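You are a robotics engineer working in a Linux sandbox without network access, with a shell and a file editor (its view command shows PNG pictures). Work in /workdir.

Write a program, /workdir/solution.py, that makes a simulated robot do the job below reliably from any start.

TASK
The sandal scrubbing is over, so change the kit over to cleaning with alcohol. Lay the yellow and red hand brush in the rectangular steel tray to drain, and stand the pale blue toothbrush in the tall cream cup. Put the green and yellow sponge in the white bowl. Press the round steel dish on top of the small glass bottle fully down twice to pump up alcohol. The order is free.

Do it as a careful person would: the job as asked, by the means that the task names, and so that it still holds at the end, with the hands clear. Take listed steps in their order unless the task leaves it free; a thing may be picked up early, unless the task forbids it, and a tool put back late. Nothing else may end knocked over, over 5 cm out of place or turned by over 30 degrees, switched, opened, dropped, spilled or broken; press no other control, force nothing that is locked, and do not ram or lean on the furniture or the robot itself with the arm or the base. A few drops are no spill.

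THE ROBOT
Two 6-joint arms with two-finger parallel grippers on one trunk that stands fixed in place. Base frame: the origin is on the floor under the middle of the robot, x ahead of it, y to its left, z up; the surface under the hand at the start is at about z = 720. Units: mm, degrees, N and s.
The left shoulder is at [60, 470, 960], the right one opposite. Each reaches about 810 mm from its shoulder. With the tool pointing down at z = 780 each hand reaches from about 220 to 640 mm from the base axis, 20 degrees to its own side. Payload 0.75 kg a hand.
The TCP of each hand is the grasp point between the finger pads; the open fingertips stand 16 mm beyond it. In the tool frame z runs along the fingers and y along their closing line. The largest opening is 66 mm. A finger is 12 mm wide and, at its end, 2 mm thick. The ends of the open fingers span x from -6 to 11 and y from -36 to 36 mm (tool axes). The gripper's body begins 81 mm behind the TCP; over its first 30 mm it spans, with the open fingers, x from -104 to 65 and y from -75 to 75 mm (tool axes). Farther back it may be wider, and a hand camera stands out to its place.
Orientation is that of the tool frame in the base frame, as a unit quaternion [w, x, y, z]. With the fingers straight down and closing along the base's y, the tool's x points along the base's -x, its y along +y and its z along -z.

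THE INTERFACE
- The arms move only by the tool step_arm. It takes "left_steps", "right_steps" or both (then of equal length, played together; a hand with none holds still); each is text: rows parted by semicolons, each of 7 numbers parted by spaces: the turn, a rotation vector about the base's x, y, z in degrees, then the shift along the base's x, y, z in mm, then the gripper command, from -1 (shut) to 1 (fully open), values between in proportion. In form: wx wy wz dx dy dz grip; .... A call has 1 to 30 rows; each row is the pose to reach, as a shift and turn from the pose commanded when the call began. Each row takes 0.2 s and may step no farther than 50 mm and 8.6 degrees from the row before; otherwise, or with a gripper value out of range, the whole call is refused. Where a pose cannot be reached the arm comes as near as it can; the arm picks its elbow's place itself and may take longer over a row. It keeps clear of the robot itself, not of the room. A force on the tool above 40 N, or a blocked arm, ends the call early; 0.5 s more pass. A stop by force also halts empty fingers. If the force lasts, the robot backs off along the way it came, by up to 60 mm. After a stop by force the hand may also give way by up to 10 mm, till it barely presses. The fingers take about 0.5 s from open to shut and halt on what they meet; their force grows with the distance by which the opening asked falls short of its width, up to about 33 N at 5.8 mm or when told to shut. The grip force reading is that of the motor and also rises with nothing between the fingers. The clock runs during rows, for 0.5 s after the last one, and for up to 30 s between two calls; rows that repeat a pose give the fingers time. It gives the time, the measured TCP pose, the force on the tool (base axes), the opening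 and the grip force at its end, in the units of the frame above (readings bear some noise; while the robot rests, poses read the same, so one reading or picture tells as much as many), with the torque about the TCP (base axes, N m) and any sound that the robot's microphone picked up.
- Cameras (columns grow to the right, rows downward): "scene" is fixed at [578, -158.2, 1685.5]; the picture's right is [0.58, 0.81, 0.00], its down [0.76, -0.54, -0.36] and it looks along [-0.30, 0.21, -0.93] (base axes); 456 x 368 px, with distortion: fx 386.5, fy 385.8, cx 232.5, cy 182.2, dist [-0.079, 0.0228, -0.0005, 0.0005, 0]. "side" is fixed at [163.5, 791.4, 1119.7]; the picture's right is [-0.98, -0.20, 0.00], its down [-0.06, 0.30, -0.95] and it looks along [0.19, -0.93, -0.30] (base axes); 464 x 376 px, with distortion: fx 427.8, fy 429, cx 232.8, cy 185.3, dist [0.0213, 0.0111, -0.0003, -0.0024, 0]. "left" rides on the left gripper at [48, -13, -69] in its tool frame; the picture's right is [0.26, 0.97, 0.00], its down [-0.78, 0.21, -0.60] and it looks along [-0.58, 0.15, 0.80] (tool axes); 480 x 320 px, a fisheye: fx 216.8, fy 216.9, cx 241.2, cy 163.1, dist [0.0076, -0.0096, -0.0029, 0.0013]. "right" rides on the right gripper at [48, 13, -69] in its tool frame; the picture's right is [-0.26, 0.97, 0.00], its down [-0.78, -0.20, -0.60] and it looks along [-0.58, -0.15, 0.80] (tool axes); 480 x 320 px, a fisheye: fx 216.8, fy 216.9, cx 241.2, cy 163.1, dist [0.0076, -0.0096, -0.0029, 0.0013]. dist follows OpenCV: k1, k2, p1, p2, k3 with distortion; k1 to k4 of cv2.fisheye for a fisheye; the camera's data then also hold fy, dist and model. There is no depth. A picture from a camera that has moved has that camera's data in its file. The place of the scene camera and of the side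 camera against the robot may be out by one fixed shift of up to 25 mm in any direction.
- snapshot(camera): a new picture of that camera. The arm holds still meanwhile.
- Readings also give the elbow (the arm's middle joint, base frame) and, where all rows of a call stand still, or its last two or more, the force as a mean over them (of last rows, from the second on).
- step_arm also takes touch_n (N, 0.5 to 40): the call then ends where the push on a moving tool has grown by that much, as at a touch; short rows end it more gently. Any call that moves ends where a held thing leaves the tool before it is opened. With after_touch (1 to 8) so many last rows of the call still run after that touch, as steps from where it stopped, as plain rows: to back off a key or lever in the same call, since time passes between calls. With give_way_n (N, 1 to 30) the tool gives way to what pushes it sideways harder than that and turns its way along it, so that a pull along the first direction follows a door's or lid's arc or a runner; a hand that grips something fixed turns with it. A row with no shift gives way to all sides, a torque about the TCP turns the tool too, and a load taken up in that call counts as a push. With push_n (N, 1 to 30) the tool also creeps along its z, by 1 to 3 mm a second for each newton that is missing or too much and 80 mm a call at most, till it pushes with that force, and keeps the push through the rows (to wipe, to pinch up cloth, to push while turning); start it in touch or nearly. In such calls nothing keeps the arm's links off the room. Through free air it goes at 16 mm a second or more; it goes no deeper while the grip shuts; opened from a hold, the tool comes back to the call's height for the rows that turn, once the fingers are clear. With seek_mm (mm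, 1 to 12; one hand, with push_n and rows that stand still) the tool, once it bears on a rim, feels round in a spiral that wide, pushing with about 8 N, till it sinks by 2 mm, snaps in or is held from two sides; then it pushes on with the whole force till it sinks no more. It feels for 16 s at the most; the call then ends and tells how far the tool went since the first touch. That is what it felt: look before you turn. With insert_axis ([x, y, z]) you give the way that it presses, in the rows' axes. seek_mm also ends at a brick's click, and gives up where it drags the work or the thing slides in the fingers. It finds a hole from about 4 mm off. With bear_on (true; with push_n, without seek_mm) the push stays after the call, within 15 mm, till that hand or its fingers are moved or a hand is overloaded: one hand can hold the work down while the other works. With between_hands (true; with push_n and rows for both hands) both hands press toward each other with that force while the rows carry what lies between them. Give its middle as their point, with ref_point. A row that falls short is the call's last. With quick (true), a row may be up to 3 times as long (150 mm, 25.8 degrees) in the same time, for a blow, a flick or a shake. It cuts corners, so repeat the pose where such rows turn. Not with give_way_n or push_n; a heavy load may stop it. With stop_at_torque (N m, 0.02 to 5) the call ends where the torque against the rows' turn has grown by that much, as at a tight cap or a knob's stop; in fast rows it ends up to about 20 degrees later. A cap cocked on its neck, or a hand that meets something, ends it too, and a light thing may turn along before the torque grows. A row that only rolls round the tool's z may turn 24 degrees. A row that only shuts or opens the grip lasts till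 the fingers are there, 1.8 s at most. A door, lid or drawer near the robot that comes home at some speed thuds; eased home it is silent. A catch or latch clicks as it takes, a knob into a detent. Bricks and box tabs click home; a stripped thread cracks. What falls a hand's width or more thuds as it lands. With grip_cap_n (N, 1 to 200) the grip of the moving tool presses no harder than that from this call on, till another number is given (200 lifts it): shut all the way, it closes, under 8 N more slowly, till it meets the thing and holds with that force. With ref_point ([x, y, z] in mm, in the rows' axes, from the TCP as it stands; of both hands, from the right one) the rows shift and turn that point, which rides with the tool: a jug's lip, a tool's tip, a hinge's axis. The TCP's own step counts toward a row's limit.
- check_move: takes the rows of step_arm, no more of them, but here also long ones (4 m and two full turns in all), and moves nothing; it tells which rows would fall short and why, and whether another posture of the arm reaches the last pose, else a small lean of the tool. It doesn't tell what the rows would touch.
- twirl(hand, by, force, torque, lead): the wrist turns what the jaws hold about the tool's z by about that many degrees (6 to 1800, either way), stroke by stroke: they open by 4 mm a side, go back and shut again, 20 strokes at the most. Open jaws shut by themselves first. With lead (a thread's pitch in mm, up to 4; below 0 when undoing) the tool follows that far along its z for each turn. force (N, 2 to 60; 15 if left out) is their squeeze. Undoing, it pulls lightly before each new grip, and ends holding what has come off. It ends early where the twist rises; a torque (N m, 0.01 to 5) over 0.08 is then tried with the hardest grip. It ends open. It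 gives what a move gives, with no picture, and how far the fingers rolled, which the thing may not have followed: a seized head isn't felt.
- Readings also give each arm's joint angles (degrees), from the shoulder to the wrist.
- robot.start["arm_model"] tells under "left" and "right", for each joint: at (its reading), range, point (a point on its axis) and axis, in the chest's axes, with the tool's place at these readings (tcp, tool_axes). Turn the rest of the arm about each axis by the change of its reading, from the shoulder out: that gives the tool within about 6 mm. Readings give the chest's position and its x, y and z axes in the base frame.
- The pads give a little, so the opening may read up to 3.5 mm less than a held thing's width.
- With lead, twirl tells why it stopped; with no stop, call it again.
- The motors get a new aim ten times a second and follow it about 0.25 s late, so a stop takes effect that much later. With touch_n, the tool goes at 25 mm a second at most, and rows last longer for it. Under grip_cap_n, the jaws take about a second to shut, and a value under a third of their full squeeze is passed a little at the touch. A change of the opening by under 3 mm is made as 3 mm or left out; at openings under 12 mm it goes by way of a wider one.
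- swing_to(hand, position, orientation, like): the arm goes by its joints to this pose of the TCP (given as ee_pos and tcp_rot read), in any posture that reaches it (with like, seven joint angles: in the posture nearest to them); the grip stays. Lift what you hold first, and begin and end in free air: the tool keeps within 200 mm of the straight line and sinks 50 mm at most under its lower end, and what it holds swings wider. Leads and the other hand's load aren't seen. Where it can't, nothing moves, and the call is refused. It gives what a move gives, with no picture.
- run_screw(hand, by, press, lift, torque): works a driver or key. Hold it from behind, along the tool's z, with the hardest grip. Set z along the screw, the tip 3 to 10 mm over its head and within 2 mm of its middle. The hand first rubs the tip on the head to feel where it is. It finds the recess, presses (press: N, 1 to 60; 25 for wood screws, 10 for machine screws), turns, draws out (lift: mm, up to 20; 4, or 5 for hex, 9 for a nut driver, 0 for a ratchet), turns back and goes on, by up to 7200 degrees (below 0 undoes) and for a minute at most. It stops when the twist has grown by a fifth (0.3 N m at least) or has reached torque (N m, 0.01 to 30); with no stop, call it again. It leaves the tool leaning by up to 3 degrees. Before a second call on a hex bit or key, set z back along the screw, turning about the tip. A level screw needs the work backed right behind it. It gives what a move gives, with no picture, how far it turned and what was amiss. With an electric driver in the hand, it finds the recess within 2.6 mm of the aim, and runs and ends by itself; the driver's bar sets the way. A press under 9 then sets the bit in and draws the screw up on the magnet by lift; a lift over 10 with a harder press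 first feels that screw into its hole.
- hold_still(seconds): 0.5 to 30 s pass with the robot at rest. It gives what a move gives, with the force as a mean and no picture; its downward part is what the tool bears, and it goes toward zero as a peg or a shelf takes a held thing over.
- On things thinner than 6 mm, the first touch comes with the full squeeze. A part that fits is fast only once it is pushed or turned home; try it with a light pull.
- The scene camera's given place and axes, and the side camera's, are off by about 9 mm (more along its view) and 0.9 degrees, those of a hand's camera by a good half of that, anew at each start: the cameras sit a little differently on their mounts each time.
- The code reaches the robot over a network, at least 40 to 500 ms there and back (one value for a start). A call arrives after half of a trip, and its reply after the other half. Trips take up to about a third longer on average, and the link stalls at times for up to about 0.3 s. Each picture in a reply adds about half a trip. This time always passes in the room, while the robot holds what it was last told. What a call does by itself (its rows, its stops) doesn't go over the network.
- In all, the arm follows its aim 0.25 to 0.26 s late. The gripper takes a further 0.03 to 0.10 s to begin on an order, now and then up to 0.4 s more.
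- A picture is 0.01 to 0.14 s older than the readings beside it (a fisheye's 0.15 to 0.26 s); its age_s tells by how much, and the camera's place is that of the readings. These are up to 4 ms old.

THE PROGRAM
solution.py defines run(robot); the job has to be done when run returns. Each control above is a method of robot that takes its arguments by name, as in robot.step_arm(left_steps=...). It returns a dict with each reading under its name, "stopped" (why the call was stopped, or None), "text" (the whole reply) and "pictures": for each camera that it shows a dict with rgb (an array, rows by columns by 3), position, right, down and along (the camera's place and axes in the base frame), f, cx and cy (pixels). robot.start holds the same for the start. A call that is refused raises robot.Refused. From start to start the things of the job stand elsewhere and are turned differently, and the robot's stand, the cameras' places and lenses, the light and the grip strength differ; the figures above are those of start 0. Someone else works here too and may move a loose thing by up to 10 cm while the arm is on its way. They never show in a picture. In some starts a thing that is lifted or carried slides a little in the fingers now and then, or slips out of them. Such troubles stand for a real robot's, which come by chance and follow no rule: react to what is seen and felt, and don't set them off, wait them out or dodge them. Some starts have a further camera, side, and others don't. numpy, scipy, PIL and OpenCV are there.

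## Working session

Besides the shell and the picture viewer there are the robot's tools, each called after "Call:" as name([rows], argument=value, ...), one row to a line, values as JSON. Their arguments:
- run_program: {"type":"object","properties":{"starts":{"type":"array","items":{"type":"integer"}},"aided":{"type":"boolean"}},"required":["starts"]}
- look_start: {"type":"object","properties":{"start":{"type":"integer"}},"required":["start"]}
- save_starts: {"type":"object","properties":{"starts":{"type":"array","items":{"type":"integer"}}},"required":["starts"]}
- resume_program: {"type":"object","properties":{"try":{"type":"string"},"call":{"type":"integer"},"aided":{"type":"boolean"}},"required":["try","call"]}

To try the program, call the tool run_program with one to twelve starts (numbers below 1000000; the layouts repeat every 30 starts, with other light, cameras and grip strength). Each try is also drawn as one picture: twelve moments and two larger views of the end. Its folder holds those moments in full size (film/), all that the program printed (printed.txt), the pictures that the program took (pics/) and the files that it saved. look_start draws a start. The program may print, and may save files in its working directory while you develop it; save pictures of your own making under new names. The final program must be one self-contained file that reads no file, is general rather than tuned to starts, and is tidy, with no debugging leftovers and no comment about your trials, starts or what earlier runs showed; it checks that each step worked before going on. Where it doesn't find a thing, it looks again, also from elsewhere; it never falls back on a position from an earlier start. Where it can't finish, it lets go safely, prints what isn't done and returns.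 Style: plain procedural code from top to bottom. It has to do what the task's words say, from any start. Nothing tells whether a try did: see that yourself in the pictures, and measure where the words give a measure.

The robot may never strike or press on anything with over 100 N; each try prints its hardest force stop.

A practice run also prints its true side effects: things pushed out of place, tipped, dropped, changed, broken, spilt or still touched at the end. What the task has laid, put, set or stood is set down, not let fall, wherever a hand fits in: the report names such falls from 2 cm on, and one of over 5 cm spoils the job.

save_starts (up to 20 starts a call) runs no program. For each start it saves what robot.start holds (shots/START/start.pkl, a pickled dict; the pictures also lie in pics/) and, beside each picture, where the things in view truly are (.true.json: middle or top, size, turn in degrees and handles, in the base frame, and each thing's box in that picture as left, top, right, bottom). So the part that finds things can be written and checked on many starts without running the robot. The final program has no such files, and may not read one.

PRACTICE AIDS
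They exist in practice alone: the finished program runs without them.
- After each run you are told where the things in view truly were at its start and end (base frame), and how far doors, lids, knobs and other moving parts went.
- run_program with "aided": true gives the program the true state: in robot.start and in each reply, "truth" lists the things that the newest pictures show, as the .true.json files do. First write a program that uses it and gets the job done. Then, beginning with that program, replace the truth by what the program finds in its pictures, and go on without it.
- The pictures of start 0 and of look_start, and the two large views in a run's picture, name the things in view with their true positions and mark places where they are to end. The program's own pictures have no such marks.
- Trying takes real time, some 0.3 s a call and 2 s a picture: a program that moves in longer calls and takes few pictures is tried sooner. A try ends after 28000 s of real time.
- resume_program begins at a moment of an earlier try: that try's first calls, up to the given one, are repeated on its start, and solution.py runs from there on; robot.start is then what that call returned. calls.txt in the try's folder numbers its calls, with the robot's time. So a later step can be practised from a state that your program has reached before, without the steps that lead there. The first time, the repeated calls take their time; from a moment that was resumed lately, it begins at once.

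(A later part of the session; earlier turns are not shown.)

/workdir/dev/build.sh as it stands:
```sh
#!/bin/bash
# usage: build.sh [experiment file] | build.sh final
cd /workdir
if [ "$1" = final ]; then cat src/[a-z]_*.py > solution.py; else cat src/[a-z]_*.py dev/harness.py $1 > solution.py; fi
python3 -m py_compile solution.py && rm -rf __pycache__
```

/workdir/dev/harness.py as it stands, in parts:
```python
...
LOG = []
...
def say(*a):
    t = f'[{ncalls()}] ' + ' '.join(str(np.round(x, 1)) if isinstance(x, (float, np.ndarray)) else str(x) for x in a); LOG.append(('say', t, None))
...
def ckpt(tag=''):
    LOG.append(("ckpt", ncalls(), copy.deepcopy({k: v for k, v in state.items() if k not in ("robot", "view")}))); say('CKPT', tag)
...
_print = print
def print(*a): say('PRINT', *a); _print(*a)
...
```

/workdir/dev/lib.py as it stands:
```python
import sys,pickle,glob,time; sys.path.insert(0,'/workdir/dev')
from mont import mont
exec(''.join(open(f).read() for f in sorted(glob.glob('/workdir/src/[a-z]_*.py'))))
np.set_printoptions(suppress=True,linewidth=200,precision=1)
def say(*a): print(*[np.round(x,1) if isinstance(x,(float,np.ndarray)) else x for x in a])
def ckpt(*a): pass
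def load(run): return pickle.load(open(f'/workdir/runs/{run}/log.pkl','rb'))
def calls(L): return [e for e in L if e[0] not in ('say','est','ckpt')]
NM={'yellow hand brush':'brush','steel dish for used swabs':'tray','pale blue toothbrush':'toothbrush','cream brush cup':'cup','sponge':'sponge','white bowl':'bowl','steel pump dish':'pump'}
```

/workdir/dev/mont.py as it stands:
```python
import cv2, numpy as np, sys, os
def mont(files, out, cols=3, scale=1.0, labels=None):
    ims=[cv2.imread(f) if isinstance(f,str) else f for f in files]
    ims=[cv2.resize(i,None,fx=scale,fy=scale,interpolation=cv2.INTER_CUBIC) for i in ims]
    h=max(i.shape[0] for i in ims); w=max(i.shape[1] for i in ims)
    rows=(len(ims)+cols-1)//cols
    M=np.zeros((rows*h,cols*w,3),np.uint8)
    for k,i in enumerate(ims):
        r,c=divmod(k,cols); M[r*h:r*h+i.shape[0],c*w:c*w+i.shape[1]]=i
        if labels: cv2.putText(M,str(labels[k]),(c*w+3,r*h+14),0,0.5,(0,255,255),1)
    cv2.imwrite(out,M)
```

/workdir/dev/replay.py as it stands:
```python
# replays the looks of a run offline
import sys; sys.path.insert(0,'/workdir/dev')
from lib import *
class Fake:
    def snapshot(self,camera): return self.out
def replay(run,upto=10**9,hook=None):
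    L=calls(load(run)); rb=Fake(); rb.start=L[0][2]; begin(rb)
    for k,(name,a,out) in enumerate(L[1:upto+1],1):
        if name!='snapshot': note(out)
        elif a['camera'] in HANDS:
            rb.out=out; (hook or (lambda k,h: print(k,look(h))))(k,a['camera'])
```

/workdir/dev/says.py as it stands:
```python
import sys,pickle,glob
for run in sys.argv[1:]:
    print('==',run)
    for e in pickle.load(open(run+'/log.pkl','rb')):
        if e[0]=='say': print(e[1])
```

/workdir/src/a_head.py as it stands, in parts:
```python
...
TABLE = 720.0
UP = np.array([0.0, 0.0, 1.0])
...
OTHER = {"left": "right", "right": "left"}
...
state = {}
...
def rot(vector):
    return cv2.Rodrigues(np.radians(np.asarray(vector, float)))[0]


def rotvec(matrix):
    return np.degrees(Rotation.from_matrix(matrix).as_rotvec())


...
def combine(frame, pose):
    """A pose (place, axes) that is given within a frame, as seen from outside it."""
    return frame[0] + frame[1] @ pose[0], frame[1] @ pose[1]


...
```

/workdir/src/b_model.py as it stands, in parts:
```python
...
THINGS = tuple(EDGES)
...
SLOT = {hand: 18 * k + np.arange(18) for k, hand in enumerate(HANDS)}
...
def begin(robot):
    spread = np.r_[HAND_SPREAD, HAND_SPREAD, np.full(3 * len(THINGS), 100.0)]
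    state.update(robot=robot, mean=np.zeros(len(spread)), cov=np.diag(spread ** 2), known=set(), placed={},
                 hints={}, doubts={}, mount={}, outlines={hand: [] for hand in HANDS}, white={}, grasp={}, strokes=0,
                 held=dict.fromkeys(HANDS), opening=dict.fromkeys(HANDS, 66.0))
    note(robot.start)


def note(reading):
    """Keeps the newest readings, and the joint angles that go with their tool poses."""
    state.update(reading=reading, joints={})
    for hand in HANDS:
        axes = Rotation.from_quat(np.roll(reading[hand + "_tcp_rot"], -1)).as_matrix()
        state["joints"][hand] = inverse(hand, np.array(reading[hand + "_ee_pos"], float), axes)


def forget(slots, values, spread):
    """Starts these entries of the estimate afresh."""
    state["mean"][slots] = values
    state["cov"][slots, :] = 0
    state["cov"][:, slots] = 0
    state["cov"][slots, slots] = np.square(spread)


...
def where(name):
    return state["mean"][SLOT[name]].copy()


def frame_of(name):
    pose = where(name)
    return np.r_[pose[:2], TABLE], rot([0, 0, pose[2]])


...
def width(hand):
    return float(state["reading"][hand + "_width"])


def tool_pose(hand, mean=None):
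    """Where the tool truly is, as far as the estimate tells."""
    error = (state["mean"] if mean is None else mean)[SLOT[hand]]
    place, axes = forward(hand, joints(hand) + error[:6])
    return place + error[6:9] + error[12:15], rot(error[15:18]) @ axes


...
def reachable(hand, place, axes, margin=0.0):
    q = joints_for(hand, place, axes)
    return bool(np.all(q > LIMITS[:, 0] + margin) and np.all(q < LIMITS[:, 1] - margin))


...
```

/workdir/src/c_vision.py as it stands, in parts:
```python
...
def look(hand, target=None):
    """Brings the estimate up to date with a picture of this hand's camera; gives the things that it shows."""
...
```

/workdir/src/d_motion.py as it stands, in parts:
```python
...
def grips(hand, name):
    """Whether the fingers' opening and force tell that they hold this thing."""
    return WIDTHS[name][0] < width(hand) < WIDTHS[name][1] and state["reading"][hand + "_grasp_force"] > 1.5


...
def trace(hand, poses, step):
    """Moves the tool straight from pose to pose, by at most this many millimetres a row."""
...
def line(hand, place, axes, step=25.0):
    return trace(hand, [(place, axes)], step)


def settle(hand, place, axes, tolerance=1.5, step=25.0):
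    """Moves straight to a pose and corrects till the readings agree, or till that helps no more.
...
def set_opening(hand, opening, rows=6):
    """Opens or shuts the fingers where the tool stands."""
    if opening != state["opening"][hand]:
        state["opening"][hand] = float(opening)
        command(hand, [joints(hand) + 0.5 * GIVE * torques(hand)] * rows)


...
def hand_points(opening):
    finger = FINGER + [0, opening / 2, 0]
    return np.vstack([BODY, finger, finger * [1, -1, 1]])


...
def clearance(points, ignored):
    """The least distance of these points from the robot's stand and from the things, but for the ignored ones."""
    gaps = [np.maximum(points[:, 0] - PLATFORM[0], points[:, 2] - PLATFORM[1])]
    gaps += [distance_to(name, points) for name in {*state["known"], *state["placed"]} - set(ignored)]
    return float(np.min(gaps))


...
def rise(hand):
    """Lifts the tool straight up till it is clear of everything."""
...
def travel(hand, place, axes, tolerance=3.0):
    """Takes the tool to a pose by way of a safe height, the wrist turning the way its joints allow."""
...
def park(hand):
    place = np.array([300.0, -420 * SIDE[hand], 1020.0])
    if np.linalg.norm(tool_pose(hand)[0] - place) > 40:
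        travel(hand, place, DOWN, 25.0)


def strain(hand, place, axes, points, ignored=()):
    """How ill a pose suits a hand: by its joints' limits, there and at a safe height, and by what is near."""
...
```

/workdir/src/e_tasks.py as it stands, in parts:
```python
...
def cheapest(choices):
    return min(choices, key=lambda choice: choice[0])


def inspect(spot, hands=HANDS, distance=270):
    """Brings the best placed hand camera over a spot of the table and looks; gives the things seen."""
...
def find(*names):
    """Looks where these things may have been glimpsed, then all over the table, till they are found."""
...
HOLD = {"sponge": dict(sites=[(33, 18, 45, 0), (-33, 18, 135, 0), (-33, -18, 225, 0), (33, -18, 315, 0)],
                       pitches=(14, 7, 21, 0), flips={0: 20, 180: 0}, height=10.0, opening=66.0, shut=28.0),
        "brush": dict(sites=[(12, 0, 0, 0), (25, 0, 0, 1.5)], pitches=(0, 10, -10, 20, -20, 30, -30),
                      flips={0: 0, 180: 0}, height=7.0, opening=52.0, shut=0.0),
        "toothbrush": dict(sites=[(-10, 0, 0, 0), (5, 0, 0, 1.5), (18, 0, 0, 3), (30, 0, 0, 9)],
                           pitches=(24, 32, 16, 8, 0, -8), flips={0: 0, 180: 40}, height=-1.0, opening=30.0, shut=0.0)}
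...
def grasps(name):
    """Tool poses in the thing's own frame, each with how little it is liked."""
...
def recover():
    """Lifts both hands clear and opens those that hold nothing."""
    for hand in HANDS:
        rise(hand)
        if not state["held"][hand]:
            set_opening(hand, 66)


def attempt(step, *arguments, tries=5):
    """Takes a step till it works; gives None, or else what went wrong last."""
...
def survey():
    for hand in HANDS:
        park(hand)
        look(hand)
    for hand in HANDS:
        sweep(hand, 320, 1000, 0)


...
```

```bash
cd /workdir && python3 dev/says.py runs/024_start18 | grep -E "ok|PRINT|STOP|SOUND" | cut -c1-200 | tail -24; python3 - <<'E'
import sys; sys.path.insert(0,'/workdir/dev')
from lib import *
L=calls(load('024_start18'))
for k,(n,a,o) in enumerate(L):
    if o.get('stopped') and 'left the' in o['stopped']:
        for j in range(k-2,k+2):
            n,a,o=L[j]
            if n=='step_arm':
                h='left' if 'left_steps' in a else 'right'
                print(j,h,a[h+'_steps'].count(';')+1,o['time'],o[h+'_ee_pos'],o[h+'_width'],o[h+'_grasp_force'],[(t['name'][-5:],t['centre'],t.get('yaw'),t.get('tilt')) for t in o.get('truth',[]) if 'hand brush' in t['name'] or 'tooth' in t['name']])
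        print(L[k][2]['text'][:700])
E
```

```text
[154] ok brush 29.8
[172] ok toothbrush 7.8
[181] STOPPED stopped in row 4 (right hand): the held thing left the tool; the commanded pose is now the measured one
[191] ok sponge 27.4
[211] ok brush 29.5
[231] ok toothbrush 8.0
[241] STOPPED stopped in row 4 (right hand): the held thing left the tool; the commanded pose is now the measured one
[242] STOPPED stopped in row 2 (right hand): the held thing left the tool; the commanded pose is now the measured one
[251] ok sponge 20.9
[272] ok brush 29.8
[293] ok toothbrush 8.0
[313] ok sponge 28.3
[324] STOPPED stopped in row 8 (left hand): the held thing left the tool; the commanded pose is now the measured one
[324] SOUND heard: thud
[335] STOPPED stopped in row 5 (left hand): the held thing left the tool; the commanded pose is now the measured one
[335] SOUND heard: thud
[355] ok sponge 28.3
[380] ok brush 23.9
[393] STOPPED stopped in row 4 (right hand): the held thing left the tool; the commanded pose is now the measured one
[403] ok sponge 27.4
[424] ok brush 23.9
[442] ok sponge 26.5
[454] STOPPED stopped in row 3 (left hand): the force on the tool passed its limit at 40 N (the readings are from after the stop); the commanded pose is now the measured one
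[464] ok brush 23.9
64 right 4 136.7 [312.8, -119.1, 747.9] 65.9 0.1 [('brush', [403.0, 226.0, 732.0], -91.0, 0), ('brush', [264.0, 77.0, 727.0], 105.0, 0)]
65 right 4 138.1 [313.7, -119.1, 747.9] 65.9 0.1 [('brush', [403.0, 226.0, 732.0], -91.0, 0), ('brush', [264.0, 77.0, 727.0], 105.0, 0)]
66 right 9 139.8 [314.2, -119.6, 747.6] 27.4 4.9 [('brush', [403.0, 226.0, 732.0], -91.0, 0), ('brush', [264.0, 77.0, 727.0], 105.0, 0)]
67 right 9 142.3 [315.2, -120.4, 872.2] 27.4 4.3 [('brush', [403.0, 226.0, 732.0], -91.0, 0), ('brush', [264.0, 77.0, 727.0], 105.0, 0)]
time: 139.8
left_ee_pos: [299.7, 425.6, 1023.2]
left_tcp_rot: [-0.01, 0.005, 0.999, 0.045]
left_ft_force: [-2.5, 0.0, -0.5]
left_mean force: [3.87, -1.43, 0.22]
left_moment: [-0.08, -0.24, -0.02]
left_width: 65.9
left_grasp_force: 0.2
left_joint angles: [14.4, -19.8, 0.0, 117.6, -4.7, 84.7, 14.2]
left_elbow: [16.0, 480.8, 1262.1]
right_ee_pos: [314.2, -119.6, 747.6]
right_tcp_rot: [-0.004, 0.987, -0.109, -0.121]
right_ft_force: [1.5, 1.6, -0.8]
right_mean force: [-4.34, -5.34, 0.58]
right_moment: [-0.03, -0.01, 0.02]
right_width: 27.4
right_grasp_force: 4.9
right_joint angles: [48.8, 40.6, 0.0, 93.2, 14.1, 54.7, -127.7]
right_elbow: [218.1, -289.1, 1149.1]
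right joints allow a turn about the
123 right 5 263.0 [309.9, -124.9, 748.3] 65.9 0.0 [('brush', [400.0, 226.0, 732.0], -88.0, 0), ('brush', [265.0, 74.0, 727.0], 105.0, 0)]
124 right 9 264.7 [309.9, -124.1, 748.1] 27.4 5.1 [('brush', [400.0, 226.0, 732.0], -88.0, 0), ('brush', [265.0, 74.0, 727.0], 105.0, 0)]
125 right 8 267.0 [312.8, -122.4, 874.5] 27.4 5.0 [('brush', [400.0, 226.0, 732.0], -88.0, 0), ('brush', [265.0, 74.0, 727.0], 105.0, 0)]
time: 264.7
left_ee_pos: [299.9, 427.1, 1020.9]
left_tcp_rot: [-0.013, 0.007, 0.999, 0.045]
left_ft_force: [-1.8, 2.2, -1.4]
left_mean force: [6.45, -2.23, -1.12]
left_moment: [-0.06, -0.27, -0.03]
left_width: 65.9
left_grasp_force: 0.1
left_joint angles: [14.0, -19.6, 0.0, 117.8, -4.8, 84.5, 13.8]
left_elbow: [17.1, 480.9, 1262.9]
right_ee_pos: [309.9, -124.1, 748.1]
right_tcp_rot: [-0.007, 0.982, -0.143, -0.125]
right_ft_force: [-1.6, -1.0, -0.1]
right_mean force: [-3.49, -5.13, 3.04]
right_moment: [0.1, -0.07, -0.04]
right_width: 27.4
right_grasp_force: 5.1
right_joint angles: [48.4, 39.5, 0.0, 95.4, 15.5, 53.3, -125.2]
right_elbow: [216.9, -292.9, 1154.1]
right joints allow a turn about 
179 right 5 386.3 [308.2, -122.5, 748.7] 65.9 0.1 [('brush', [399.0, 225.0, 732.0], -85.0, 0), ('brush', [264.0, 76.0, 727.0], 105.0, 0)]
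180 right 4 387.8 [307.2, -123.4, 747.9] 65.9 0.1 [('brush', [399.0, 225.0, 732.0], -85.0, 0), ('brush', [264.0, 76.0, 727.0], 105.0, 0)]
181 right 9 389.4 [307.2, -123.5, 747.9] 27.4 5.0 [('brush', [399.0, 225.0, 732.0], -85.0, 0), ('brush', [264.0, 76.0, 727.0], 105.0, 0)]
182 right 8 391.7 [309.2, -123.1, 870.8] 27.2 5.1 [('brush', [399.0, 225.0, 732.0], -85.0, 0), ('brush', [264.0, 76.0, 727.0], 105.0, 0)]
time: 389.4
left_ee_pos: [298.4, 425.6, 1021.8]
left_tcp_rot: [-0.013, 0.006, 0.999, 0.043]
left_ft_force: [-1.4, -0.4, -1.2]
left_mean force: [5.4, -1.66, -0.54]
left_moment: [-0.08, -0.24, 0.01]
left_width: 65.9
left_grasp_force: 0.0
left_joint angles: [14.2, -19.9, 0.0, 117.8, -4.4, 84.7, 14.0]
left_elbow: [15.1, 481.0, 1262.0]
right_ee_pos: [307.2, -123.5, 747.9]
right_tcp_rot: [-0.003, 0.98, -0.193, -0.058]
right_ft_force: [-1.7, -2.4, 0.1]
right_mean force: [-0.72, -1.67, -0.49]
right_moment: [0.16, -0.05, -0.04]
right_width: 27.4
right_grasp_force: 5.0
right_joint angles: [51.6, 37.0, 0.0, 99.5, 8.3, 46.6, -112.1]
right_elbow: [201.9, -290.8, 1164.2]
right joints allow a turn about th
239 right 5 514.7 [302.8, -123.5, 748.4] 65.9 0.0 [('brush', [404.0, 225.0, 732.0], -88.0, 0), ('brush', [264.0, 77.0, 727.0], 105.0, 0)]
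240 right 4 516.2 [302.8, -123.6, 746.9] 65.9 0.0 [('brush', [404.0, 225.0, 732.0], -88.0, 0), ('brush', [264.0, 77.0, 727.0], 105.0, 0)]
241 right 9 517.9 [302.8, -123.8, 746.8] 20.9 8.7 [('brush', [404.0, 225.0, 732.0], -88.0, 0), ('brush', [264.0, 77.0, 727.0], 105.0, 0)]
242 right 9 518.9 [303.2, -124.0, 752.8] 27.6 4.6 [('brush', [404.0, 225.0, 732.0], -88.0, 0), ('brush', [264.0, 77.0, 727.0], 105.0, 0)]
time: 517.9
left_ee_pos: [299.6, 425.7, 1024.4]
left_tcp_rot: [-0.017, 0.006, 0.999, 0.043]
left_ft_force: [-2.1, 1.8, -1.2]
left_mean force: [4.58, -1.64, -0.44]
left_moment: [-0.06, -0.18, -0.01]
left_width: 65.9
left_grasp_force: 0.0
left_joint angles: [14.0, -19.4, 0.0, 117.0, -4.3, 85.5, 13.7]
left_elbow: [18.1, 479.9, 1263.2]
right_ee_pos: [302.8, -123.8, 746.8]
right_tcp_rot: [-0.003, 0.973, -0.221, -0.059]
right_ft_force: [-0.9, -0.6, 0.2]
right_mean force: [2.89, 3.44, 0.2]
right_moment: [0.12, -0.02, -0.05]
right_width: 20.9
right_grasp_force: 8.7
right_joint angles: [52.0, 36.7, 0.0, 100.4, 8.7, 45.8, -108.6]
right_elbow: [199.8, -291.0, 1165.0]
right joints allow a turn about the
240 right 4 516.2 [302.8, -123.6, 746.9] 65.9 0.0 [('brush', [404.0, 225.0, 732.0], -88.0, 0), ('brush', [264.0, 77.0, 727.0], 105.0, 0)]
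241 right 9 517.9 [302.8, -123.8, 746.8] 20.9 8.7 [('brush', [404.0, 225.0, 732.0], -88.0, 0), ('brush', [264.0, 77.0, 727.0], 105.0, 0)]
242 right 9 518.9 [303.2, -124.0, 752.8] 27.6 4.6 [('brush', [404.0, 225.0, 732.0], -88.0, 0), ('brush', [264.0, 77.0, 727.0], 105.0, 0)]
243 right 8 521.1 [306.7, -123.1, 869.1] 27.6 4.8 [('brush', [404.0, 225.0, 732.0], -88.0, 0), ('brush', [264.0, 77.0, 727.0], 105.0, 0)]
time: 518.9
left_ee_pos: [299.7, 425.7, 1024.4]
left_tcp_rot: [-0.017, 0.006, 0.999, 0.043]
left_ft_force: [-1.7, 1.3, -1.2]
left_moment: [-0.04, -0.17, -0.05]
left_width: 65.9
left_grasp_force: 0.1
left_joint angles: [14.0, -19.4, 0.0, 116.9, -4.3, 85.5, 13.7]
left_elbow: [18.1, 479.9, 1263.2]
right_ee_pos: [303.2, -124.0, 752.8]
right_tcp_rot: [-0.002, 0.973, -0.222, -0.058]
right_ft_force: [-2.4, -4.7, 4.8]
right_moment: [-0.29, 0.2, 0.09]
right_width: 27.6
right_grasp_force: 4.6
right_joint angles: [52.0, 35.9, 0.0, 100.4, 8.3, 46.6, -108.2]
right_elbow: [198.0, -292.8, 1167.9]
right joints allow a turn about the tool's z of: [280.0, -60.0]
chest position: [-0.2, -0.1, 959.8]
chest axes:
322 left 5 691.5 [402.3, 208.1, 742.7] 51.9 0.0 [('brush', [404.0, 224.0, 732.0], -89.0, 0), ('brush', [264.0, 77.0, 727.0], 105.0, 0)]
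323 left 9 694.0 [402.6, 207.8, 742.6] 29.7 30.6 [('brush', [401.0, 224.0, 732.0], -89.0, 0), ('brush', [264.0, 77.0, 727.0], 105.0, 0)]
324 left 8 696.6 [407.7, 206.9, 864.4] 0.0 23.3 [('brush', [400.0, 205.0, 731.0], -158.0, 178), ('brush', [264.0, 77.0, 727.0], 105.0, 0)]
325 left 6 698.5 [407.9, 206.8, 864.5] 65.9 0.1 [('brush', [400.0, 205.0, 731.0], -158.0, 178), ('brush', [264.0, 77.0, 727.0], 105.0, 0)]
time: 696.6
left_ee_pos: [407.7, 206.9, 864.4]
left_tcp_rot: [-0.009, 0.719, 0.694, 0.037]
left_ft_force: [-0.8, 0.6, -0.7]
left_moment: [-0.22, -0.29, 0.0]
left_width: 0.0
left_grasp_force: 23.3
left_joint angles: [39.1, 23.9, 0.0, 95.4, -4.9, 61.4, -50.6]
left_elbow: [197.0, 359.1, 1210.0]
right_ee_pos: [295.5, -420.1, 1024.9]
right_tcp_rot: [-0.021, -0.024, 0.999, -0.026]
right_ft_force: [-1.7, 0.3, 0.1]
right_moment: [-0.13, 0.02, -0.01]
right_width: 65.9
right_grasp_force: 0.0
right_joint angles: [13.9, -19.9, 0.0, 117.2, -2.4, 85.8, 11.4]
right_elbow: [15.0, -481.0, 1261.8]
left joints allow a turn about the tool's z of: [120.0, -220.0]
chest position: [-0.2, -0.1, 959.8]
chest axes: [
333 left 5 714.5 [262.6, 102.8, 737.0] 30.0 0.1 [('brush', [400.0, 205.0, 731.0], -158.0, 178), ('brush', [264.0, 77.0, 727.0], 105.0, 0)]
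334 left 9 716.9 [262.6, 102.0, 737.0] 7.8 31.0 [('brush', [400.0, 205.0, 731.0], -158.0, 178), ('brush', [263.0, 76.0, 727.0], 105.0, 0)]
335 left 8 719.1 [266.2, 100.2, 853.1] 0.0 24.6 [('brush', [400.0, 205.0, 731.0], -158.0, 178), ('brush', [161.0, 179.0, 51.0], -87.0, 86)]
336 left 6 721.3 [266.1, 99.9, 853.1] 65.9 0.1 [('brush', [400.0, 205.0, 731.0], -158.0, 178), ('brush', [161.0, 179.0, 51.0], -87.0, 86)]
time: 719.1
left_ee_pos: [266.2, 100.2, 853.1]
left_tcp_rot: [-0.003, 0.772, -0.626, -0.109]
left_ft_force: [3.3, -5.4, 2.0]
left_moment: [0.36, 0.24, -0.03]
left_width: 0.0
left_grasp_force: 24.6
left_joint angles: [59.0, 29.7, 0.0, 88.8, 4.1, 73.5, 159.2]
left_elbow: [163.1, 298.0, 1191.1]
right_ee_pos: [295.2, -420.7, 1024.7]
right_tcp_rot: [-0.022, -0.023, 0.999, -0.026]
right_ft_force: [-1.2, -0.2, -0.2]
right_moment: [-0.06, 0.0, -0.01]
right_width: 65.9
right_grasp_force: 0.0
right_joint angles: [13.8, -19.9, 0.0, 117.3, -2.3, 85.8, 11.3]
right_elbow: [15.0, -481.0, 1261.8]
left joints allow a turn about the tool's z of: [330.0, -10.0]
chest position: [-0.2, -0.1, 959.8]
chest axes: [
391 right 4 843.1 [299.2, -125.5, 747.5] 65.9 0.1 [('brush', [403.0, 227.0, 731.0], -158.0, 178), ('brush', [161.0, 179.0, 51.0], -87.0, 86)]
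392 right 4 844.6 [298.5, -126.4, 747.2] 65.9 0.0 [('brush', [403.0, 227.0, 731.0], -158.0, 178), ('brush', [161.0, 179.0, 51.0], -87.0, 86)]
393 right 9 846.2 [298.8, -127.7, 747.2] 27.4 5.3 [('brush', [403.0, 227.0, 731.0], -158.0, 178), ('brush', [161.0, 179.0, 51.0], -87.0, 86)]
394 right 9 848.6 [301.5, -126.2, 870.0] 27.2 3.7 [('brush', [403.0, 227.0, 731.0], -158.0, 178), ('brush', [161.0, 179.0, 51.0], -87.0, 86)]
time: 846.2
left_ee_pos: [297.8, 428.5, 1021.9]
left_tcp_rot: [-0.008, 0.003, 0.998, 0.057]
left_ft_force: [-2.2, 0.6, -1.4]
left_mean force: [3.37, -1.08, -1.02]
left_moment: [-0.07, -0.21, -0.06]
left_width: 65.9
left_grasp_force: 0.1
left_joint angles: [14.9, -20.1, 0.0, 118.1, -6.0, 84.7, 15.2]
left_elbow: [14.0, 482.0, 1262.0]
right_ee_pos: [298.8, -127.7, 747.2]
right_tcp_rot: [-0.009, 0.951, -0.304, -0.054]
right_ft_force: [-0.1, 0.3, 0.8]
right_mean force: [-1.12, -2.86, 0.24]
right_moment: [-0.02, 0.13, -0.06]
right_width: 27.4
right_grasp_force: 5.3
right_joint angles: [52.2, 35.3, 0.0, 103.2, 8.9, 43.0, -99.0]
right_elbow: [196.0, -295.0, 1170.0]
right joints allow a turn about th
```

View /workdir/runs/024_start18/film.png

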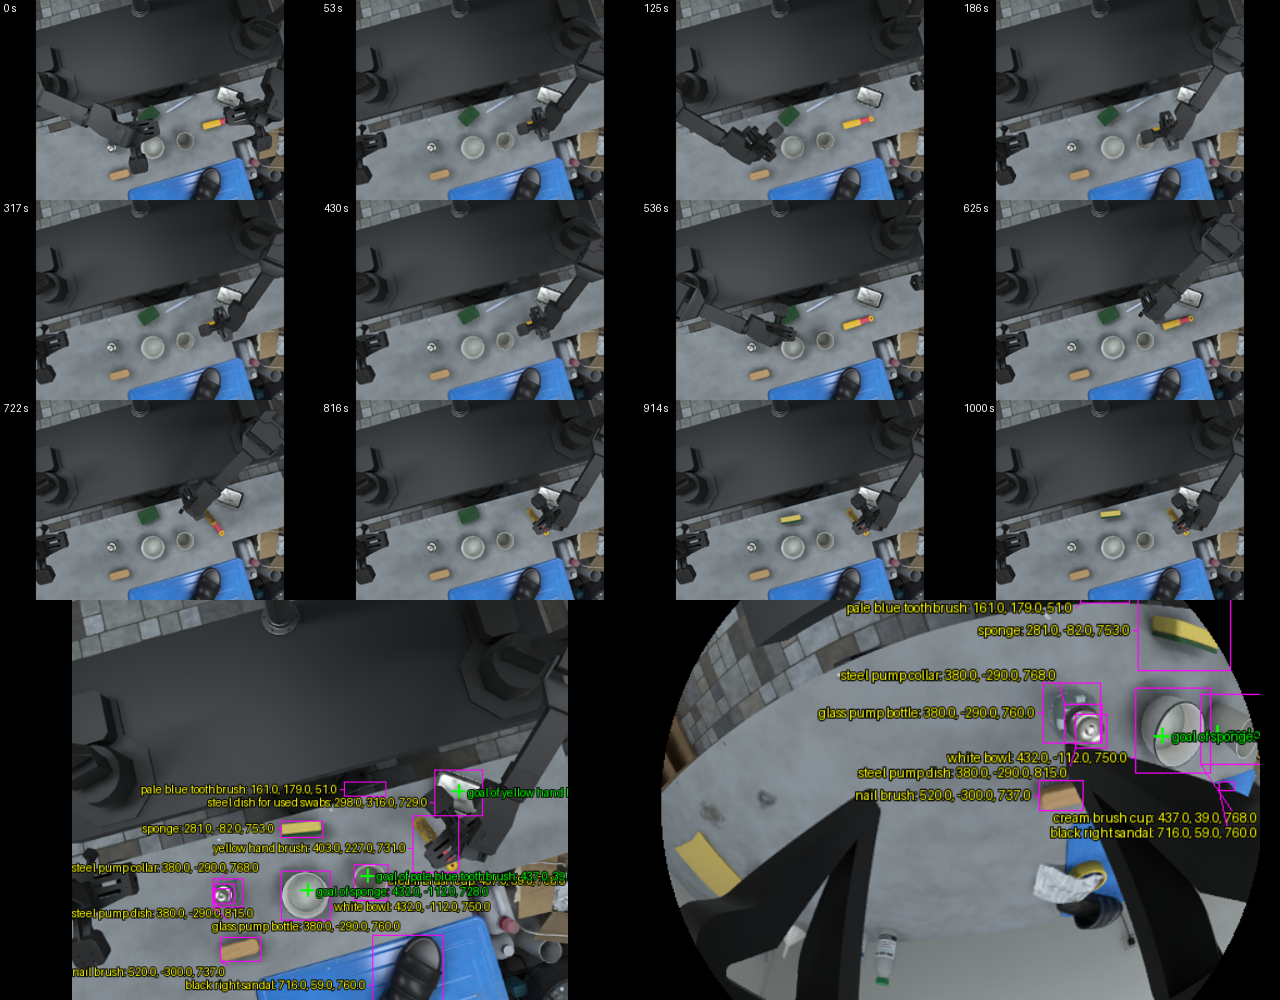

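```bash
cd /workdir && cat > dev/exp11.py <<'E'
FULL = {'brush': 'yellow hand brush', 'toothbrush': 'pale blue toothbrush', 'sponge': 'sponge'}
def tr(name):
    for e in LOG[::-1]:
        if e[0] not in ('say', 'est', 'ckpt'):
            for t in e[2].get('truth', []):
                if t['name'] == FULL[name]: return t
def pose_of(name):
    t = tr(name)
    return np.r_[t['centre'][:2], t['yaw']].astype(float)
def cap(hand, n):
    note(state['robot'].step_arm(**{hand + '_steps': f"0 0 0 0 0 0 {state['opening'][hand] / 33 - 1:.3f}"}, grip_cap_n=n))
def experiment(robot):
    begin(robot); survey(); find('brush', 'toothbrush')
    name = 'brush'; off = where(name) - pose_of(name); home = where(name) + [-15, -30, 0]; t0 = time.time(); slides = []
    for rep in range(70):
        c = (7, 7, 200)[rep % 3]
        try:
            p = pose_of(name) + off * [1, 1, 0]; T0 = tr(name)
            if not 700 < T0['centre'][2] < 745 or time.time() - t0 > 900: break
            HOLD[name]['height'] = 7 if T0['tilt'] < 30 else 1.5
            forget(SLOT[name], p, [2, 2, 2]); state['known'].add(name); hand = 'left'; pts = hand_points(52)
            _, g = cheapest((k + strain(hand, *combine(frame_of(name), g), pts, (name,)), g) for k, g in grasps(name) if k < 3)
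            set_opening(hand, 52); f = frame_of(name); cap(hand, c)
            q, A = combine(f, g)
            if np.linalg.norm(tool_pose(hand)[0] - q) > 30: travel(hand, q + UP * 40, A, 5)
            settle(hand, q, A, 2.5)
            set_opening(hand, 0, 10); w = width(hand); F = state['reading'][hand + '_grasp_force']
            if not grips(hand, name): _print(name, 'no grip', w); recover(); continue
            state['held'][hand], state['grasp'][hand] = name, g
            rel = lambda: (np.array(tr(name)['centre']) - tool_pose(hand)[0]) @ tool_pose(hand)[1]
            r0 = rel(); rise(hand); line(hand, tool_pose(hand)[0] + [0, 0, 1], A); r1 = rel()
            q, A = combine((np.r_[home[:2], TABLE + 3], rot([0, 0, p[2]])), g)
            trace(hand, [(q + UP * 30, A), (q, A)], 20); slides.append(f'{c}:{F:.0f}/{w:.0f}/{np.linalg.norm(r1 - r0):.0f}')
            state['held'][hand] = None; set_opening(hand, 52)
        except Trouble as t:
            z = tool_pose(hand)[0]; recover(); T = tr(name)
            _print(rep, 'cap', c, 'z', z[2].round(), 'moved', np.array(T['centre']) - T0['centre'], 'yaw', T['yaw'] - T0['yaw'], 'tilt', T0['tilt'], T['tilt'])
    _print(*slides)
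E
dev/build.sh dev/exp11.py
```

```text
(no output)
```

Call:
run_program(starts=[18], aided=true)

```text
start 18: the program ran to its end; ended at 353 s after 175 calls; force stops 0; side effects: hand brush tipped; hand brush was dropped, not set down; picture: runs/025_start18/film.png
truly, at the start (base frame, mm): yellow hand brush middle [405.0, 224.0, 732.0], turned -91.0 degrees; steel dish for used swabs middle [298.0, 316.0, 729.0], turned 55.0 degrees; pale blue toothbrush middle [265.0, 75.0, 727.0], turned 106.0 degrees; cream brush cup middle [437.0, 39.0, 768.0], turned -93.0 degrees; sponge middle [284.0, -93.0, 736.0]; white bowl middle [432.0, -112.0, 750.0], turned -164.0 degrees; steel pump dish middle [380.0, -290.0, 815.0], slid to -0.0 (shut 0.0, open 6.0); steel pump collar middle [380.0, -290.0, 768.0], turned -90.0 degrees; glass pump bottle middle [380.0, -290.0, 760.0], turned -90.0 degrees; nail brush middle [520.0, -300.0, 737.0], turned -90.0 degrees
truly, at the end (base frame, mm): yellow hand brush middle [393.0, 203.0, 731.0], turned -132.0 degrees; steel dish for used swabs middle [296.0, 320.0, 729.0], turned 53.0 degrees; pale blue toothbrush middle [265.0, 75.0, 727.0], turned 106.0 degrees; cream brush cup middle [437.0, 39.0, 768.0], turned -93.0 degrees; sponge middle [284.0, -93.0, 736.0]; white bowl middle [432.0, -112.0, 750.0], turned -164.0 degrees; steel pump dish middle [380.0, -290.0, 815.0], slid to -0.0 (shut 0.0, open 6.0); steel pump collar middle [380.0, -290.0, 768.0], turned -90.0 degrees; glass pump bottle middle [380.0, -290.0, 760.0], turned -90.0 degrees; black right sandal middle [716.0, 59.0, 760.0], turned 136.0 degrees; nail brush middle [520.0, -300.0, 737.0], turned -90.0 degrees; clear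 measuring cup middle [701.0, 412.0, 565.0], turned -90.0 degrees; white cleaner can cap middle [701.0, 412.0, 539.0], turned 2.0 degrees; short white lead middle [561.0, 550.0, 508.0]
truly, parts that move: steel pump dish slides from 0 (shut) to 6 (open) mm: -0 at the start, -0 to -0 on the way, -0 at the end; right box flap turns from -25 (shut) to 165 (open) degrees: -0.3 at the start, -0.3 to -0.3 on the way, -0.3 at the end
0 cap 7 z 866.0 moved [-43. -40.   2.] yaw 244.0 tilt 0 80
7 cap 7 z 862.0 moved [  8. -21.  -3.] yaw -4.0 tilt 80 178
8 cap 200 z 848.0 moved [35. 13.  1.] yaw -25.0 tilt 178 0
12 cap 7 z 867.0 moved [-1. 16.  0.] yaw 1.0 tilt 0 0
17 cap 200 z 854.0 moved [-71.  18.  -1.] yaw -29.0 tilt 0 178
"solution.py", line 702, in trace
    return follow(hand, path)
  File "solution.py", line 1269, in follow
    q, t = joints(hand), torques(hand); out = _follow(hand, path, *a, **k)
                                              ~~~~~~~^^^^^^^^^^^^^^^^^^^^^
  File "solution.py", line 691, in follow
    return command(hand, aims + [aims[-1]] + [path[-1] + 0.6 * drag[-1]] * 2)
  File "solution.py", line 675, in command
    note(state["robot"].step_arm(**{hand + "_steps": text}))
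         ~~~~~~~~~~~~~~~~~~~~~~~^^^^^^^^^^^^^^^^^^^^^^^^^^^
  File "solution.py", line 1227, in call
    out = getattr(self.r, name)(**k); LOG.append((name, k, out))
           ~~~~~~~~~~~~^^
Refused: row 16 steps farther than a row can; nothing moved
```

```bash
cd /workdir && cat > dev/slide2.py <<'E'
# slide2.py runs: in-hand shift and turn of the held thing between the grip and the later calls
import sys; sys.path.insert(0,'/workdir/dev')
from lib import *
for run in sys.argv[1:]:
    L=calls(pickle.load(open(run+'/log.pkl','rb'))); cur=None; out=[]; cap=200
    for k,(n,a,o) in enumerate(L):
        if n!='step_arm': continue
        cap=a.get('grip_cap_n',cap)
        h='left' if 'left_steps' in a else 'right'
        shut=float(a[h+'_steps'].split()[-1])<-0.99 and o[h+'_width']>1.5
        p=np.array(o[h+'_ee_pos']); A=Rotation.from_quat(np.roll(o[h+'_tcp_rot'],-1)).as_matrix()
        T=[t for t in o.get('truth',[]) if NM.get(t['name']) in('brush','toothbrush') and np.linalg.norm(np.array(t['centre'])-p)<70]
        if shut and T:
            t=T[0]; r=(np.array(t['centre'])-p)@A
            if cur is None: cur=[k,NM[t['name']][0],cap,o[h+'_grasp_force'],o[h+'_width'],r,t['tilt']]; rs=[]
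            rs.append((np.linalg.norm(r-cur[5]),t['tilt'],o[h+'_width']))
        elif cur and not shut:
            out.append(f"{cur[0]}{cur[1]} c{cur[2]} F{cur[3]:.0f} w{cur[4]:.0f}/{rs[-1][2]:.0f} d{max(x[0] for x in rs):.0f} t{cur[6]}/{rs[-1][1]}"+('!' if o[h+'_width']<1.5 else '')); cur=None
    print(run,' | '.join(out))
E
python3 dev/slide2.py runs/025_start18 runs/024_start18
```

```text
runs/025_start18 24b c7 F6 w30/30 d0 t0/0 | 33b c7 F6 w23/23 d4 t81/86 | 40b c200 F31 w22/22 d4 t82/83 | 47b c7 F8 w23/23 d4 t81/82 | 54b c7 F4 w24/24 d3 t81/81 | 61b c200 F31 w22/22 d3 t82/82 | 68b c7 F4 w24/23 d4 t81/82 | 75b c7 F8 w23/23 d0 t82/82! | 85b c200 F31 w30/30 d0 t178/178! | 94b c7 F7 w30/29 d3 t0/9 | 101b c7 F7 w30/30 d5 t0/1 | 108b c200 F31 w30/30 d4 t0/1 | 115b c7 F7 w30/30 d0 t0/0 | 122b c7 F7 w30/30 d4 t0/0 | 129b c200 F31 w30/30 d4 t0/1 | 136b c7 F6 w30/30 d4 t0/0 | 143b c7 F6 w30/30 d3 t0/0 | 150b c200 F31 w30/30 d0 t0/0! | 161b c7 F6 w30/30 d5 t178/178 | 169b c7 F6 w32/30 d5 t178/175
runs/024_start18 25b c200 F31 w30/30 d3 t0/1 | 45t c200 F31 w8/8 d3 t1/6 | 85b c200 F31 w30/30 d3 t0/0 | 105t c200 F31 w8/8 d3 t1/1 | 144b c200 F31 w30/30 d3 t0/2 | 162t c200 F31 w8/8 d3 t0/0 | 201b c200 F31 w30/30 d3 t0/1 | 221t c200 F31 w8/8 d3 t1/1 | 262b c200 F31 w30/30 d3 t0/0 | 282t c200 F31 w8/8 d4 t0/1 | 323b c200 F31 w30/30 d0 t0/0! | 334t c200 F31 w8/8 d0 t0/0! | 370b c200 F31 w24/24 d3 t178/179 | 413b c200 F31 w24/24 d4 t178/178 | 454b c200 F31 w24/24 d4 t178/178
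```

```bash
cd /workdir && cat > dev/exp11.py <<'E'
FULL = {'brush': 'yellow hand brush', 'toothbrush': 'pale blue toothbrush', 'sponge': 'sponge'}
def tr(name):
    for e in LOG[::-1]:
        if e[0] not in ('say', 'est', 'ckpt'):
            for t in e[2].get('truth', []):
                if t['name'] == FULL[name]: return t
def pose_of(name):
    t = tr(name)
    return np.r_[t['centre'][:2], t['yaw']].astype(float)
def cap(hand, n):
    note(state['robot'].step_arm(**{hand + '_steps': f"0 0 0 0 0 0 {state['opening'][hand] / 33 - 1:.3f}"}, grip_cap_n=n))
def blind(hand, name):
    state['known'].discard(name); state['placed'][name] = (np.array([0, 0, -999.]), np.eye(3)); look(hand); state['placed'].pop(name)
def cycles(name, home, reps, limit):
    off = where(name) - pose_of(name); t0 = time.time(); n = {8: 0, 200: 0}; odd = False
    for rep in range(reps):
        c = (8, 200)[rep % 2]; hand = 'left'
        try:
            p = pose_of(name) + off * [1, 1, 0]; T0 = tr(name)
            if not 700 < T0['centre'][2] < 750 or time.time() - t0 > limit: break
            if name == 'brush': HOLD[name]['height'] = 7 if T0['tilt'] < 30 else 1.5
            forget(SLOT[name], p, [2, 2, 2]); state['known'].add(name); pts = hand_points(52)
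            k, g = cheapest((k + strain(hand, *combine(frame_of(name), g), pts, (name,)), g) for k, g in grasps(name) if k < 45)
            if k > 200: _print('unreachable'); break
            set_opening(hand, HOLD[name]['opening']); f = frame_of(name); cap(hand, c)
            q, A = combine(f, g)
            if odd:
                for h in (150, 110, 60, 36): travel(hand, q + UP * h, A, 2 + h / 10); blind(hand, name); say('DATA', name, h)
            if np.linalg.norm(tool_pose(hand)[0] - q) > 30 or np.linalg.norm(rotvec(A @ tool_pose(hand)[1].T)) > 15: travel(hand, q + UP * 40, A, 5)
            settle(hand, q, A, 2.0)
            if odd: blind(hand, name); say('DATA', name, 0)
            odd = False
            set_opening(hand, 0, 12 if c < 9 else 7); w = width(hand)
            if not grips(hand, name): _print(name, 'no grip', w); recover(); odd = True; continue
            state['held'][hand], state['grasp'][hand] = name, g; n[c] += 1
            rise(hand); line(hand, tool_pose(hand)[0] + [0, 0, 1], A)
            q, A = combine((np.r_[home[:2], TABLE + 2], rot([0, 0, p[2]])), g)
            if reachable(hand, q, A): trace(hand, [(q + UP * 30, A), (q, A)], 20)
            else: line(hand, *combine(f, g))
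            state['held'][hand] = None; set_opening(hand, HOLD[name]['opening'], 5)
        except (Trouble, state['robot'].Refused) as t:
            z = tool_pose(hand)[0]; state['held'][hand] = None; recover(); state['robot'].snapshot(camera='scene'); T = tr(name); odd = True
            _print(name[0], rep, 'cap', c, 'z', z[2].round(), 'moved', np.array(T['centre']) - T0['centre'], 'yaw', (T['yaw'] - T0['yaw'] + 180) % 360 - 180, 'tilt', T0['tilt'], T['tilt'], '' if 'slip' in str(t) else t)
    _print(n)
def experiment(robot):
    begin(robot); survey(); find('brush', 'toothbrush')
    attempt(stow, 'brush'); cycles('toothbrush', np.array([440, 220]), 120, 1300)
E
dev/build.sh dev/exp11.py
```

```text
(no output)
```

Call:
run_program(starts=[18], aided=true)

```text
start 18: the program ran to its end; ended at 1281 s after 726 calls; force stops 0; side effects: none; picture: runs/026_start18/film.png
truly, at the start (base frame, mm): yellow hand brush middle [405.0, 224.0, 732.0], turned -91.0 degrees; steel dish for used swabs middle [298.0, 316.0, 729.0], turned 55.0 degrees; pale blue toothbrush middle [265.0, 75.0, 727.0], turned 106.0 degrees; cream brush cup middle [437.0, 39.0, 768.0], turned -93.0 degrees; sponge middle [284.0, -93.0, 736.0]; white bowl middle [432.0, -112.0, 750.0], turned -164.0 degrees; steel pump dish middle [380.0, -290.0, 815.0], slid to -0.0 (shut 0.0, open 6.0); steel pump collar middle [380.0, -290.0, 768.0], turned -90.0 degrees; glass pump bottle middle [380.0, -290.0, 760.0], turned -90.0 degrees; nail brush middle [520.0, -300.0, 737.0], turned -90.0 degrees
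truly, at the end (base frame, mm): yellow hand brush middle [285.0, 296.0, 738.0], turned 54.0 degrees; steel dish for used swabs middle [298.0, 316.0, 729.0], turned 55.0 degrees; pale blue toothbrush middle [435.0, 221.0, 726.0], turned 51.0 degrees; cream brush cup middle [437.0, 39.0, 768.0], turned -93.0 degrees; sponge middle [284.0, -93.0, 736.0]; white bowl middle [432.0, -112.0, 750.0], turned -164.0 degrees; steel pump dish middle [380.0, -290.0, 815.0], slid to -0.0 (shut 0.0, open 6.0); steel pump collar middle [380.0, -290.0, 768.0], turned -90.0 degrees; glass pump bottle middle [380.0, -290.0, 760.0], turned -90.0 degrees; black right sandal middle [716.0, 59.0, 760.0], turned 136.0 degrees; clear measuring cup middle [701.0, 412.0, 565.0], turned -90.0 degrees; white cleaner can cap middle [701.0, 412.0, 539.0], turned 2.0 degrees; nail brush middle [520.0, -300.0, 737.0], turned -90.0 degrees; short white lead middle [561.0, 550.0, 508.0]; right box flap middle [593.0, 548.0, 510.0], turned to -0.3 degrees (shut -25.0, open 165.0); white cleaner can middle [656.0, 411.0, 428.0], turned 2.0 degrees
truly, parts that move: steel pump dish slides from 0 (shut) to 6 (open) mm: -0 at the start, -0 to -0 on the way, -0 at the end; right box flap turns from -25 (shut) to 165 (open) degrees: -0.3 at the start, -0.3 to -0.3 on the way, -0.3 at the end
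t 1 cap 200 z 833.0 moved [ 3. -8.  0.] yaw -1.0 tilt 0 0 
t 34 cap 8 z 860.0 moved [ 37. -18.   0.] yaw -12.0 tilt 0 0 
t 56 cap 8 z 834.0 moved [ 22. -19.  -1.] yaw -14.0 tilt 0 94 
t 62 cap 8 z 862.0 moved [  9. -36.   0.] yaw -7.0 tilt 94 95 
{8: 40, 200: 39}
```

```bash
cd /workdir && cat dev/dbg.py dev/mont.py; python3 dev/says.py runs/026_start18 | grep DATA | tr '\n' ' '; python3 dev/says.py runs/024_start18 | grep DATA | tr '\n' ' ' | tail -c 700
```

```text
import sys; sys.path.insert(0,'/workdir/dev')
from replay import *
import copy
def states(run):
    """yields (call, hand, est after) with the state set as just before that look"""
    LL=load(run); rb=Fake(); rb.start=LL[0][2]; begin(rb); k=0
    for i,e in enumerate(LL):
        if e[0] in('start','say','ckpt'): continue
        if e[0]=='est':
            if e[1] in HANDS:
                for q in ('held','grasp','placed'):
                    if q in e[2]: state[q]=copy.deepcopy(e[2][q])
                yield k,e[1],e[2],rb.out
                state.update({q:copy.deepcopy(v) for q,v in e[2].items() if q in('mean','cov','known')})
            continue
        k+=1
        if e[0]=='snapshot':
            rb.out=e[2]
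            h=e[1]['camera']
            if h in HANDS and len(state['outlines'][h])<4 and width(h)>64: calibrate_mount(h,e[2]['pictures'][h])
        else: note(e[2])
def draw(view,name,free,found):
    im=(255*(view['picture']['rgb'][...,::-1]/255.)**.7).astype(np.uint8); im[free==0]//=2
    im=cv2.resize(im,None,fx=3,fy=3,interpolation=cv2.INTER_CUBIC)
    if found:
        px,nm,shown,seen,fits=found[1]
        for p,a,b,c in zip(px,shown,seen,fits):
            if b: cv2.circle(im,tuple((p*3+1).astype(int).tolist()),2,(0,255,0) if c else (0,0,255),-1)
    return im
import cv2, numpy as np, sys, os
def mont(files, out, cols=3, scale=1.0, labels=None):
    ims=[cv2.imread(f) if isinstance(f,str) else f for f in files]
    ims=[cv2.resize(i,None,fx=scale,fy=scale,interpolation=cv2.INTER_CUBIC) for i in ims]
    h=max(i.shape[0] for i in ims); w=max(i.shape[1] for i in ims)
    rows=(len(ims)+cols-1)//cols
    M=np.zeros((rows*h,cols*w,3),np.uint8)
    for k,i in enumerate(ims):
        r,c=divmod(k,cols); M[r*h:r*h+i.shape[0],c*w:c*w+i.shape[1]]=i
        if labels: cv2.putText(M,str(labels[k]),(c*w+3,r*h+14),0,0.5,(0,255,255),1)
    cv2.imwrite(out,M)
[83] DATA toothbrush 150 [85] DATA toothbrush 110 [87] DATA toothbrush 60 [89] DATA toothbrush 36 [93] DATA toothbrush 0 [343] DATA toothbrush 150 [345] DATA toothbrush 110 [347] DATA toothbrush 60 [349] DATA toothbrush 36 [353] DATA toothbrush 0 [531] DATA toothbrush 150 [533] DATA toothbrush 110 [535] DATA toothbrush 60 [537] DATA toothbrush 36 [540] DATA toothbrush 0 [592] DATA toothbrush 150 [594] DATA toothbrush 110 [596] DATA toothbrush 60 [598] DATA toothbrush 36 [602] DATA toothbrush 0 [23] DATA brush 40 [42] DATA toothbrush 40 [62] DATA sponge 40 [82] DATA brush 40 [102] DATA toothbrush 40 [122] DATA sponge 40 [141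] DATA brush 40 [160] DATA toothbrush 40 [178] DATA sponge 40 [198] DATA brush 40 [217] DATA toothbrush 40 [238] DATA sponge 40 [259] DATA brush 40 [278] DATA toothbrush 40 [300] DATA sponge 40 [321] DATA brush 40 [332] DATA toothbrush 40 [344] DATA sponge 40 [360] DATA brush far [363] DATA brush 110 [365] DATA brush 60 [367] DATA brush 36 [369] DATA brush 0 [388] DATA sponge 40 [411] DATA brush 40 [431] DATA sponge 40 [450] DATA brush 40 
```

```bash
cd /workdir && cat > dev/exp12.py <<'E'
FULL = {'brush': 'yellow hand brush', 'toothbrush': 'pale blue toothbrush', 'sponge': 'sponge'}
def tr(name):
    for e in LOG[::-1]:
        if e[0] not in ('say', 'est', 'ckpt'):
            for t in e[2].get('truth', []):
                if t['name'] == FULL[name]: return t
def pose_of(name):
    t = tr(name)
    if name != 'sponge': return np.r_[t['centre'][:2], t['yaw']].astype(float)
    K = np.array(t['corners'])[:, :2]; d = max((K[1] - K[0], K[2] - K[1]), key=np.linalg.norm)
    return np.r_[t['centre'][:2], np.degrees(np.arctan2(d[1], d[0]))]
def blind(hand, name):
    state['known'].discard(name); state['placed'][name] = (np.array([0, 0, -999.]), np.eye(3)); look(hand); state['placed'].pop(name); state['known'].add(name)
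def cycles(name, reps, off, rng):
    side = np.sign(where(name)[1]); nail = where('pump')[:2] + [140, -10]
    home = max((np.array([x, y * side, TABLE + 5.]) for x in range(350, 481, 20) for y in range(60, 400, 20)),
               key=lambda p: min(clearance(p[None], (name,)), np.linalg.norm(p[:2] - nail) - 50, 135) - 0.03 * abs(p[1]) - 0.1 * abs(p[0] - 420))
    hand = 'left' if side > 0 else 'right'; park(OTHER[hand]); res = []
    for rep in range(reps):
        try:
            state['robot'].snapshot(camera='scene'); p = pose_of(name) + off * [1, 1, 0]; T0 = tr(name)
            if not 700 < T0['centre'][2] < 760: break
            if name == 'brush': HOLD[name]['height'] = 7 if T0['tilt'] < 30 else 1.5
            forget(SLOT[name], p, [2, 2, 2]); state['known'].add(name); pts = hand_points(HOLD[name]['opening'])
            k, g = cheapest((k + strain(hand, *combine(frame_of(name), g), pts, (name,)), g) for k, g in grasps(name) if k < 60)
            if k > 200: res.append('unreachable'); break
            f = frame_of(name); q, A = combine(f, g)
            if rep:
                _l = globals()['look']; globals()['look'] = lambda h, *a: set()
                inspect(p, (hand,)); globals()['look'] = _l; blind(hand, name); say('DATA', name, 'far')
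            set_opening(hand, HOLD[name]['opening'])
            for h in (110, 60, 36, 0) if rep else (40, 0):
                travel(hand, q + UP * h, A, 1.5 + h / 10)
                if rep or h: blind(hand, name); say('DATA', name, h)
            set_opening(hand, HOLD[name]['shut'], 9); w = width(hand); res.append(f"t{T0.get('tilt', T0.get('top_z'))}w{w:.0f}")
            if not grips(hand, name): res[-1] += '!'; recover(); continue
            state['held'][hand], state['grasp'][hand] = name, g; state['known'].discard(name); rise(hand); res[-1] += f'/{width(hand):.0f}'
            for _ in range(50):
                turn = rot([0, 0, p[2] + rng.uniform(-60, 60)]) @ rot([rng.choice([-1, 1]) * rng.uniform(20, 50), 0, 0]) @ rot([0, rng.uniform(-25, 25) * (2 if name == 'sponge' else 1), 0])
                q, A = combine((home + UP * 105, turn), g)
                if strain(hand, q, A, pts) < 40: break
            travel(hand, q, A, 15); state['held'][hand] = None; set_opening(hand, 66); recover()
        except (Trouble, state['robot'].Refused) as t:
            res.append(str(t)[-20:]); state['held'][hand] = None; recover()
    _print(name, *res); state['robot'].snapshot(camera='scene'); forget(SLOT[name], pose_of(name), [2, 2, 2]); state['known'].add(name)
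def experiment(robot):
    begin(robot); survey(); find(*THINGS); rng = np.random.default_rng(int(where('brush')[0])); ckpt()
    off = {n: where(n) - pose_of(n) for n in FULL}
    for name in ('sponge', 'brush', 'toothbrush'):
        cycles(name, 8, off[name], rng)
        if name != 'toothbrush':
            state['placed'][name] = frame_of(name); state['known'].discard(name)
E
dev/build.sh dev/exp12.py
```

```text
(no output)
```

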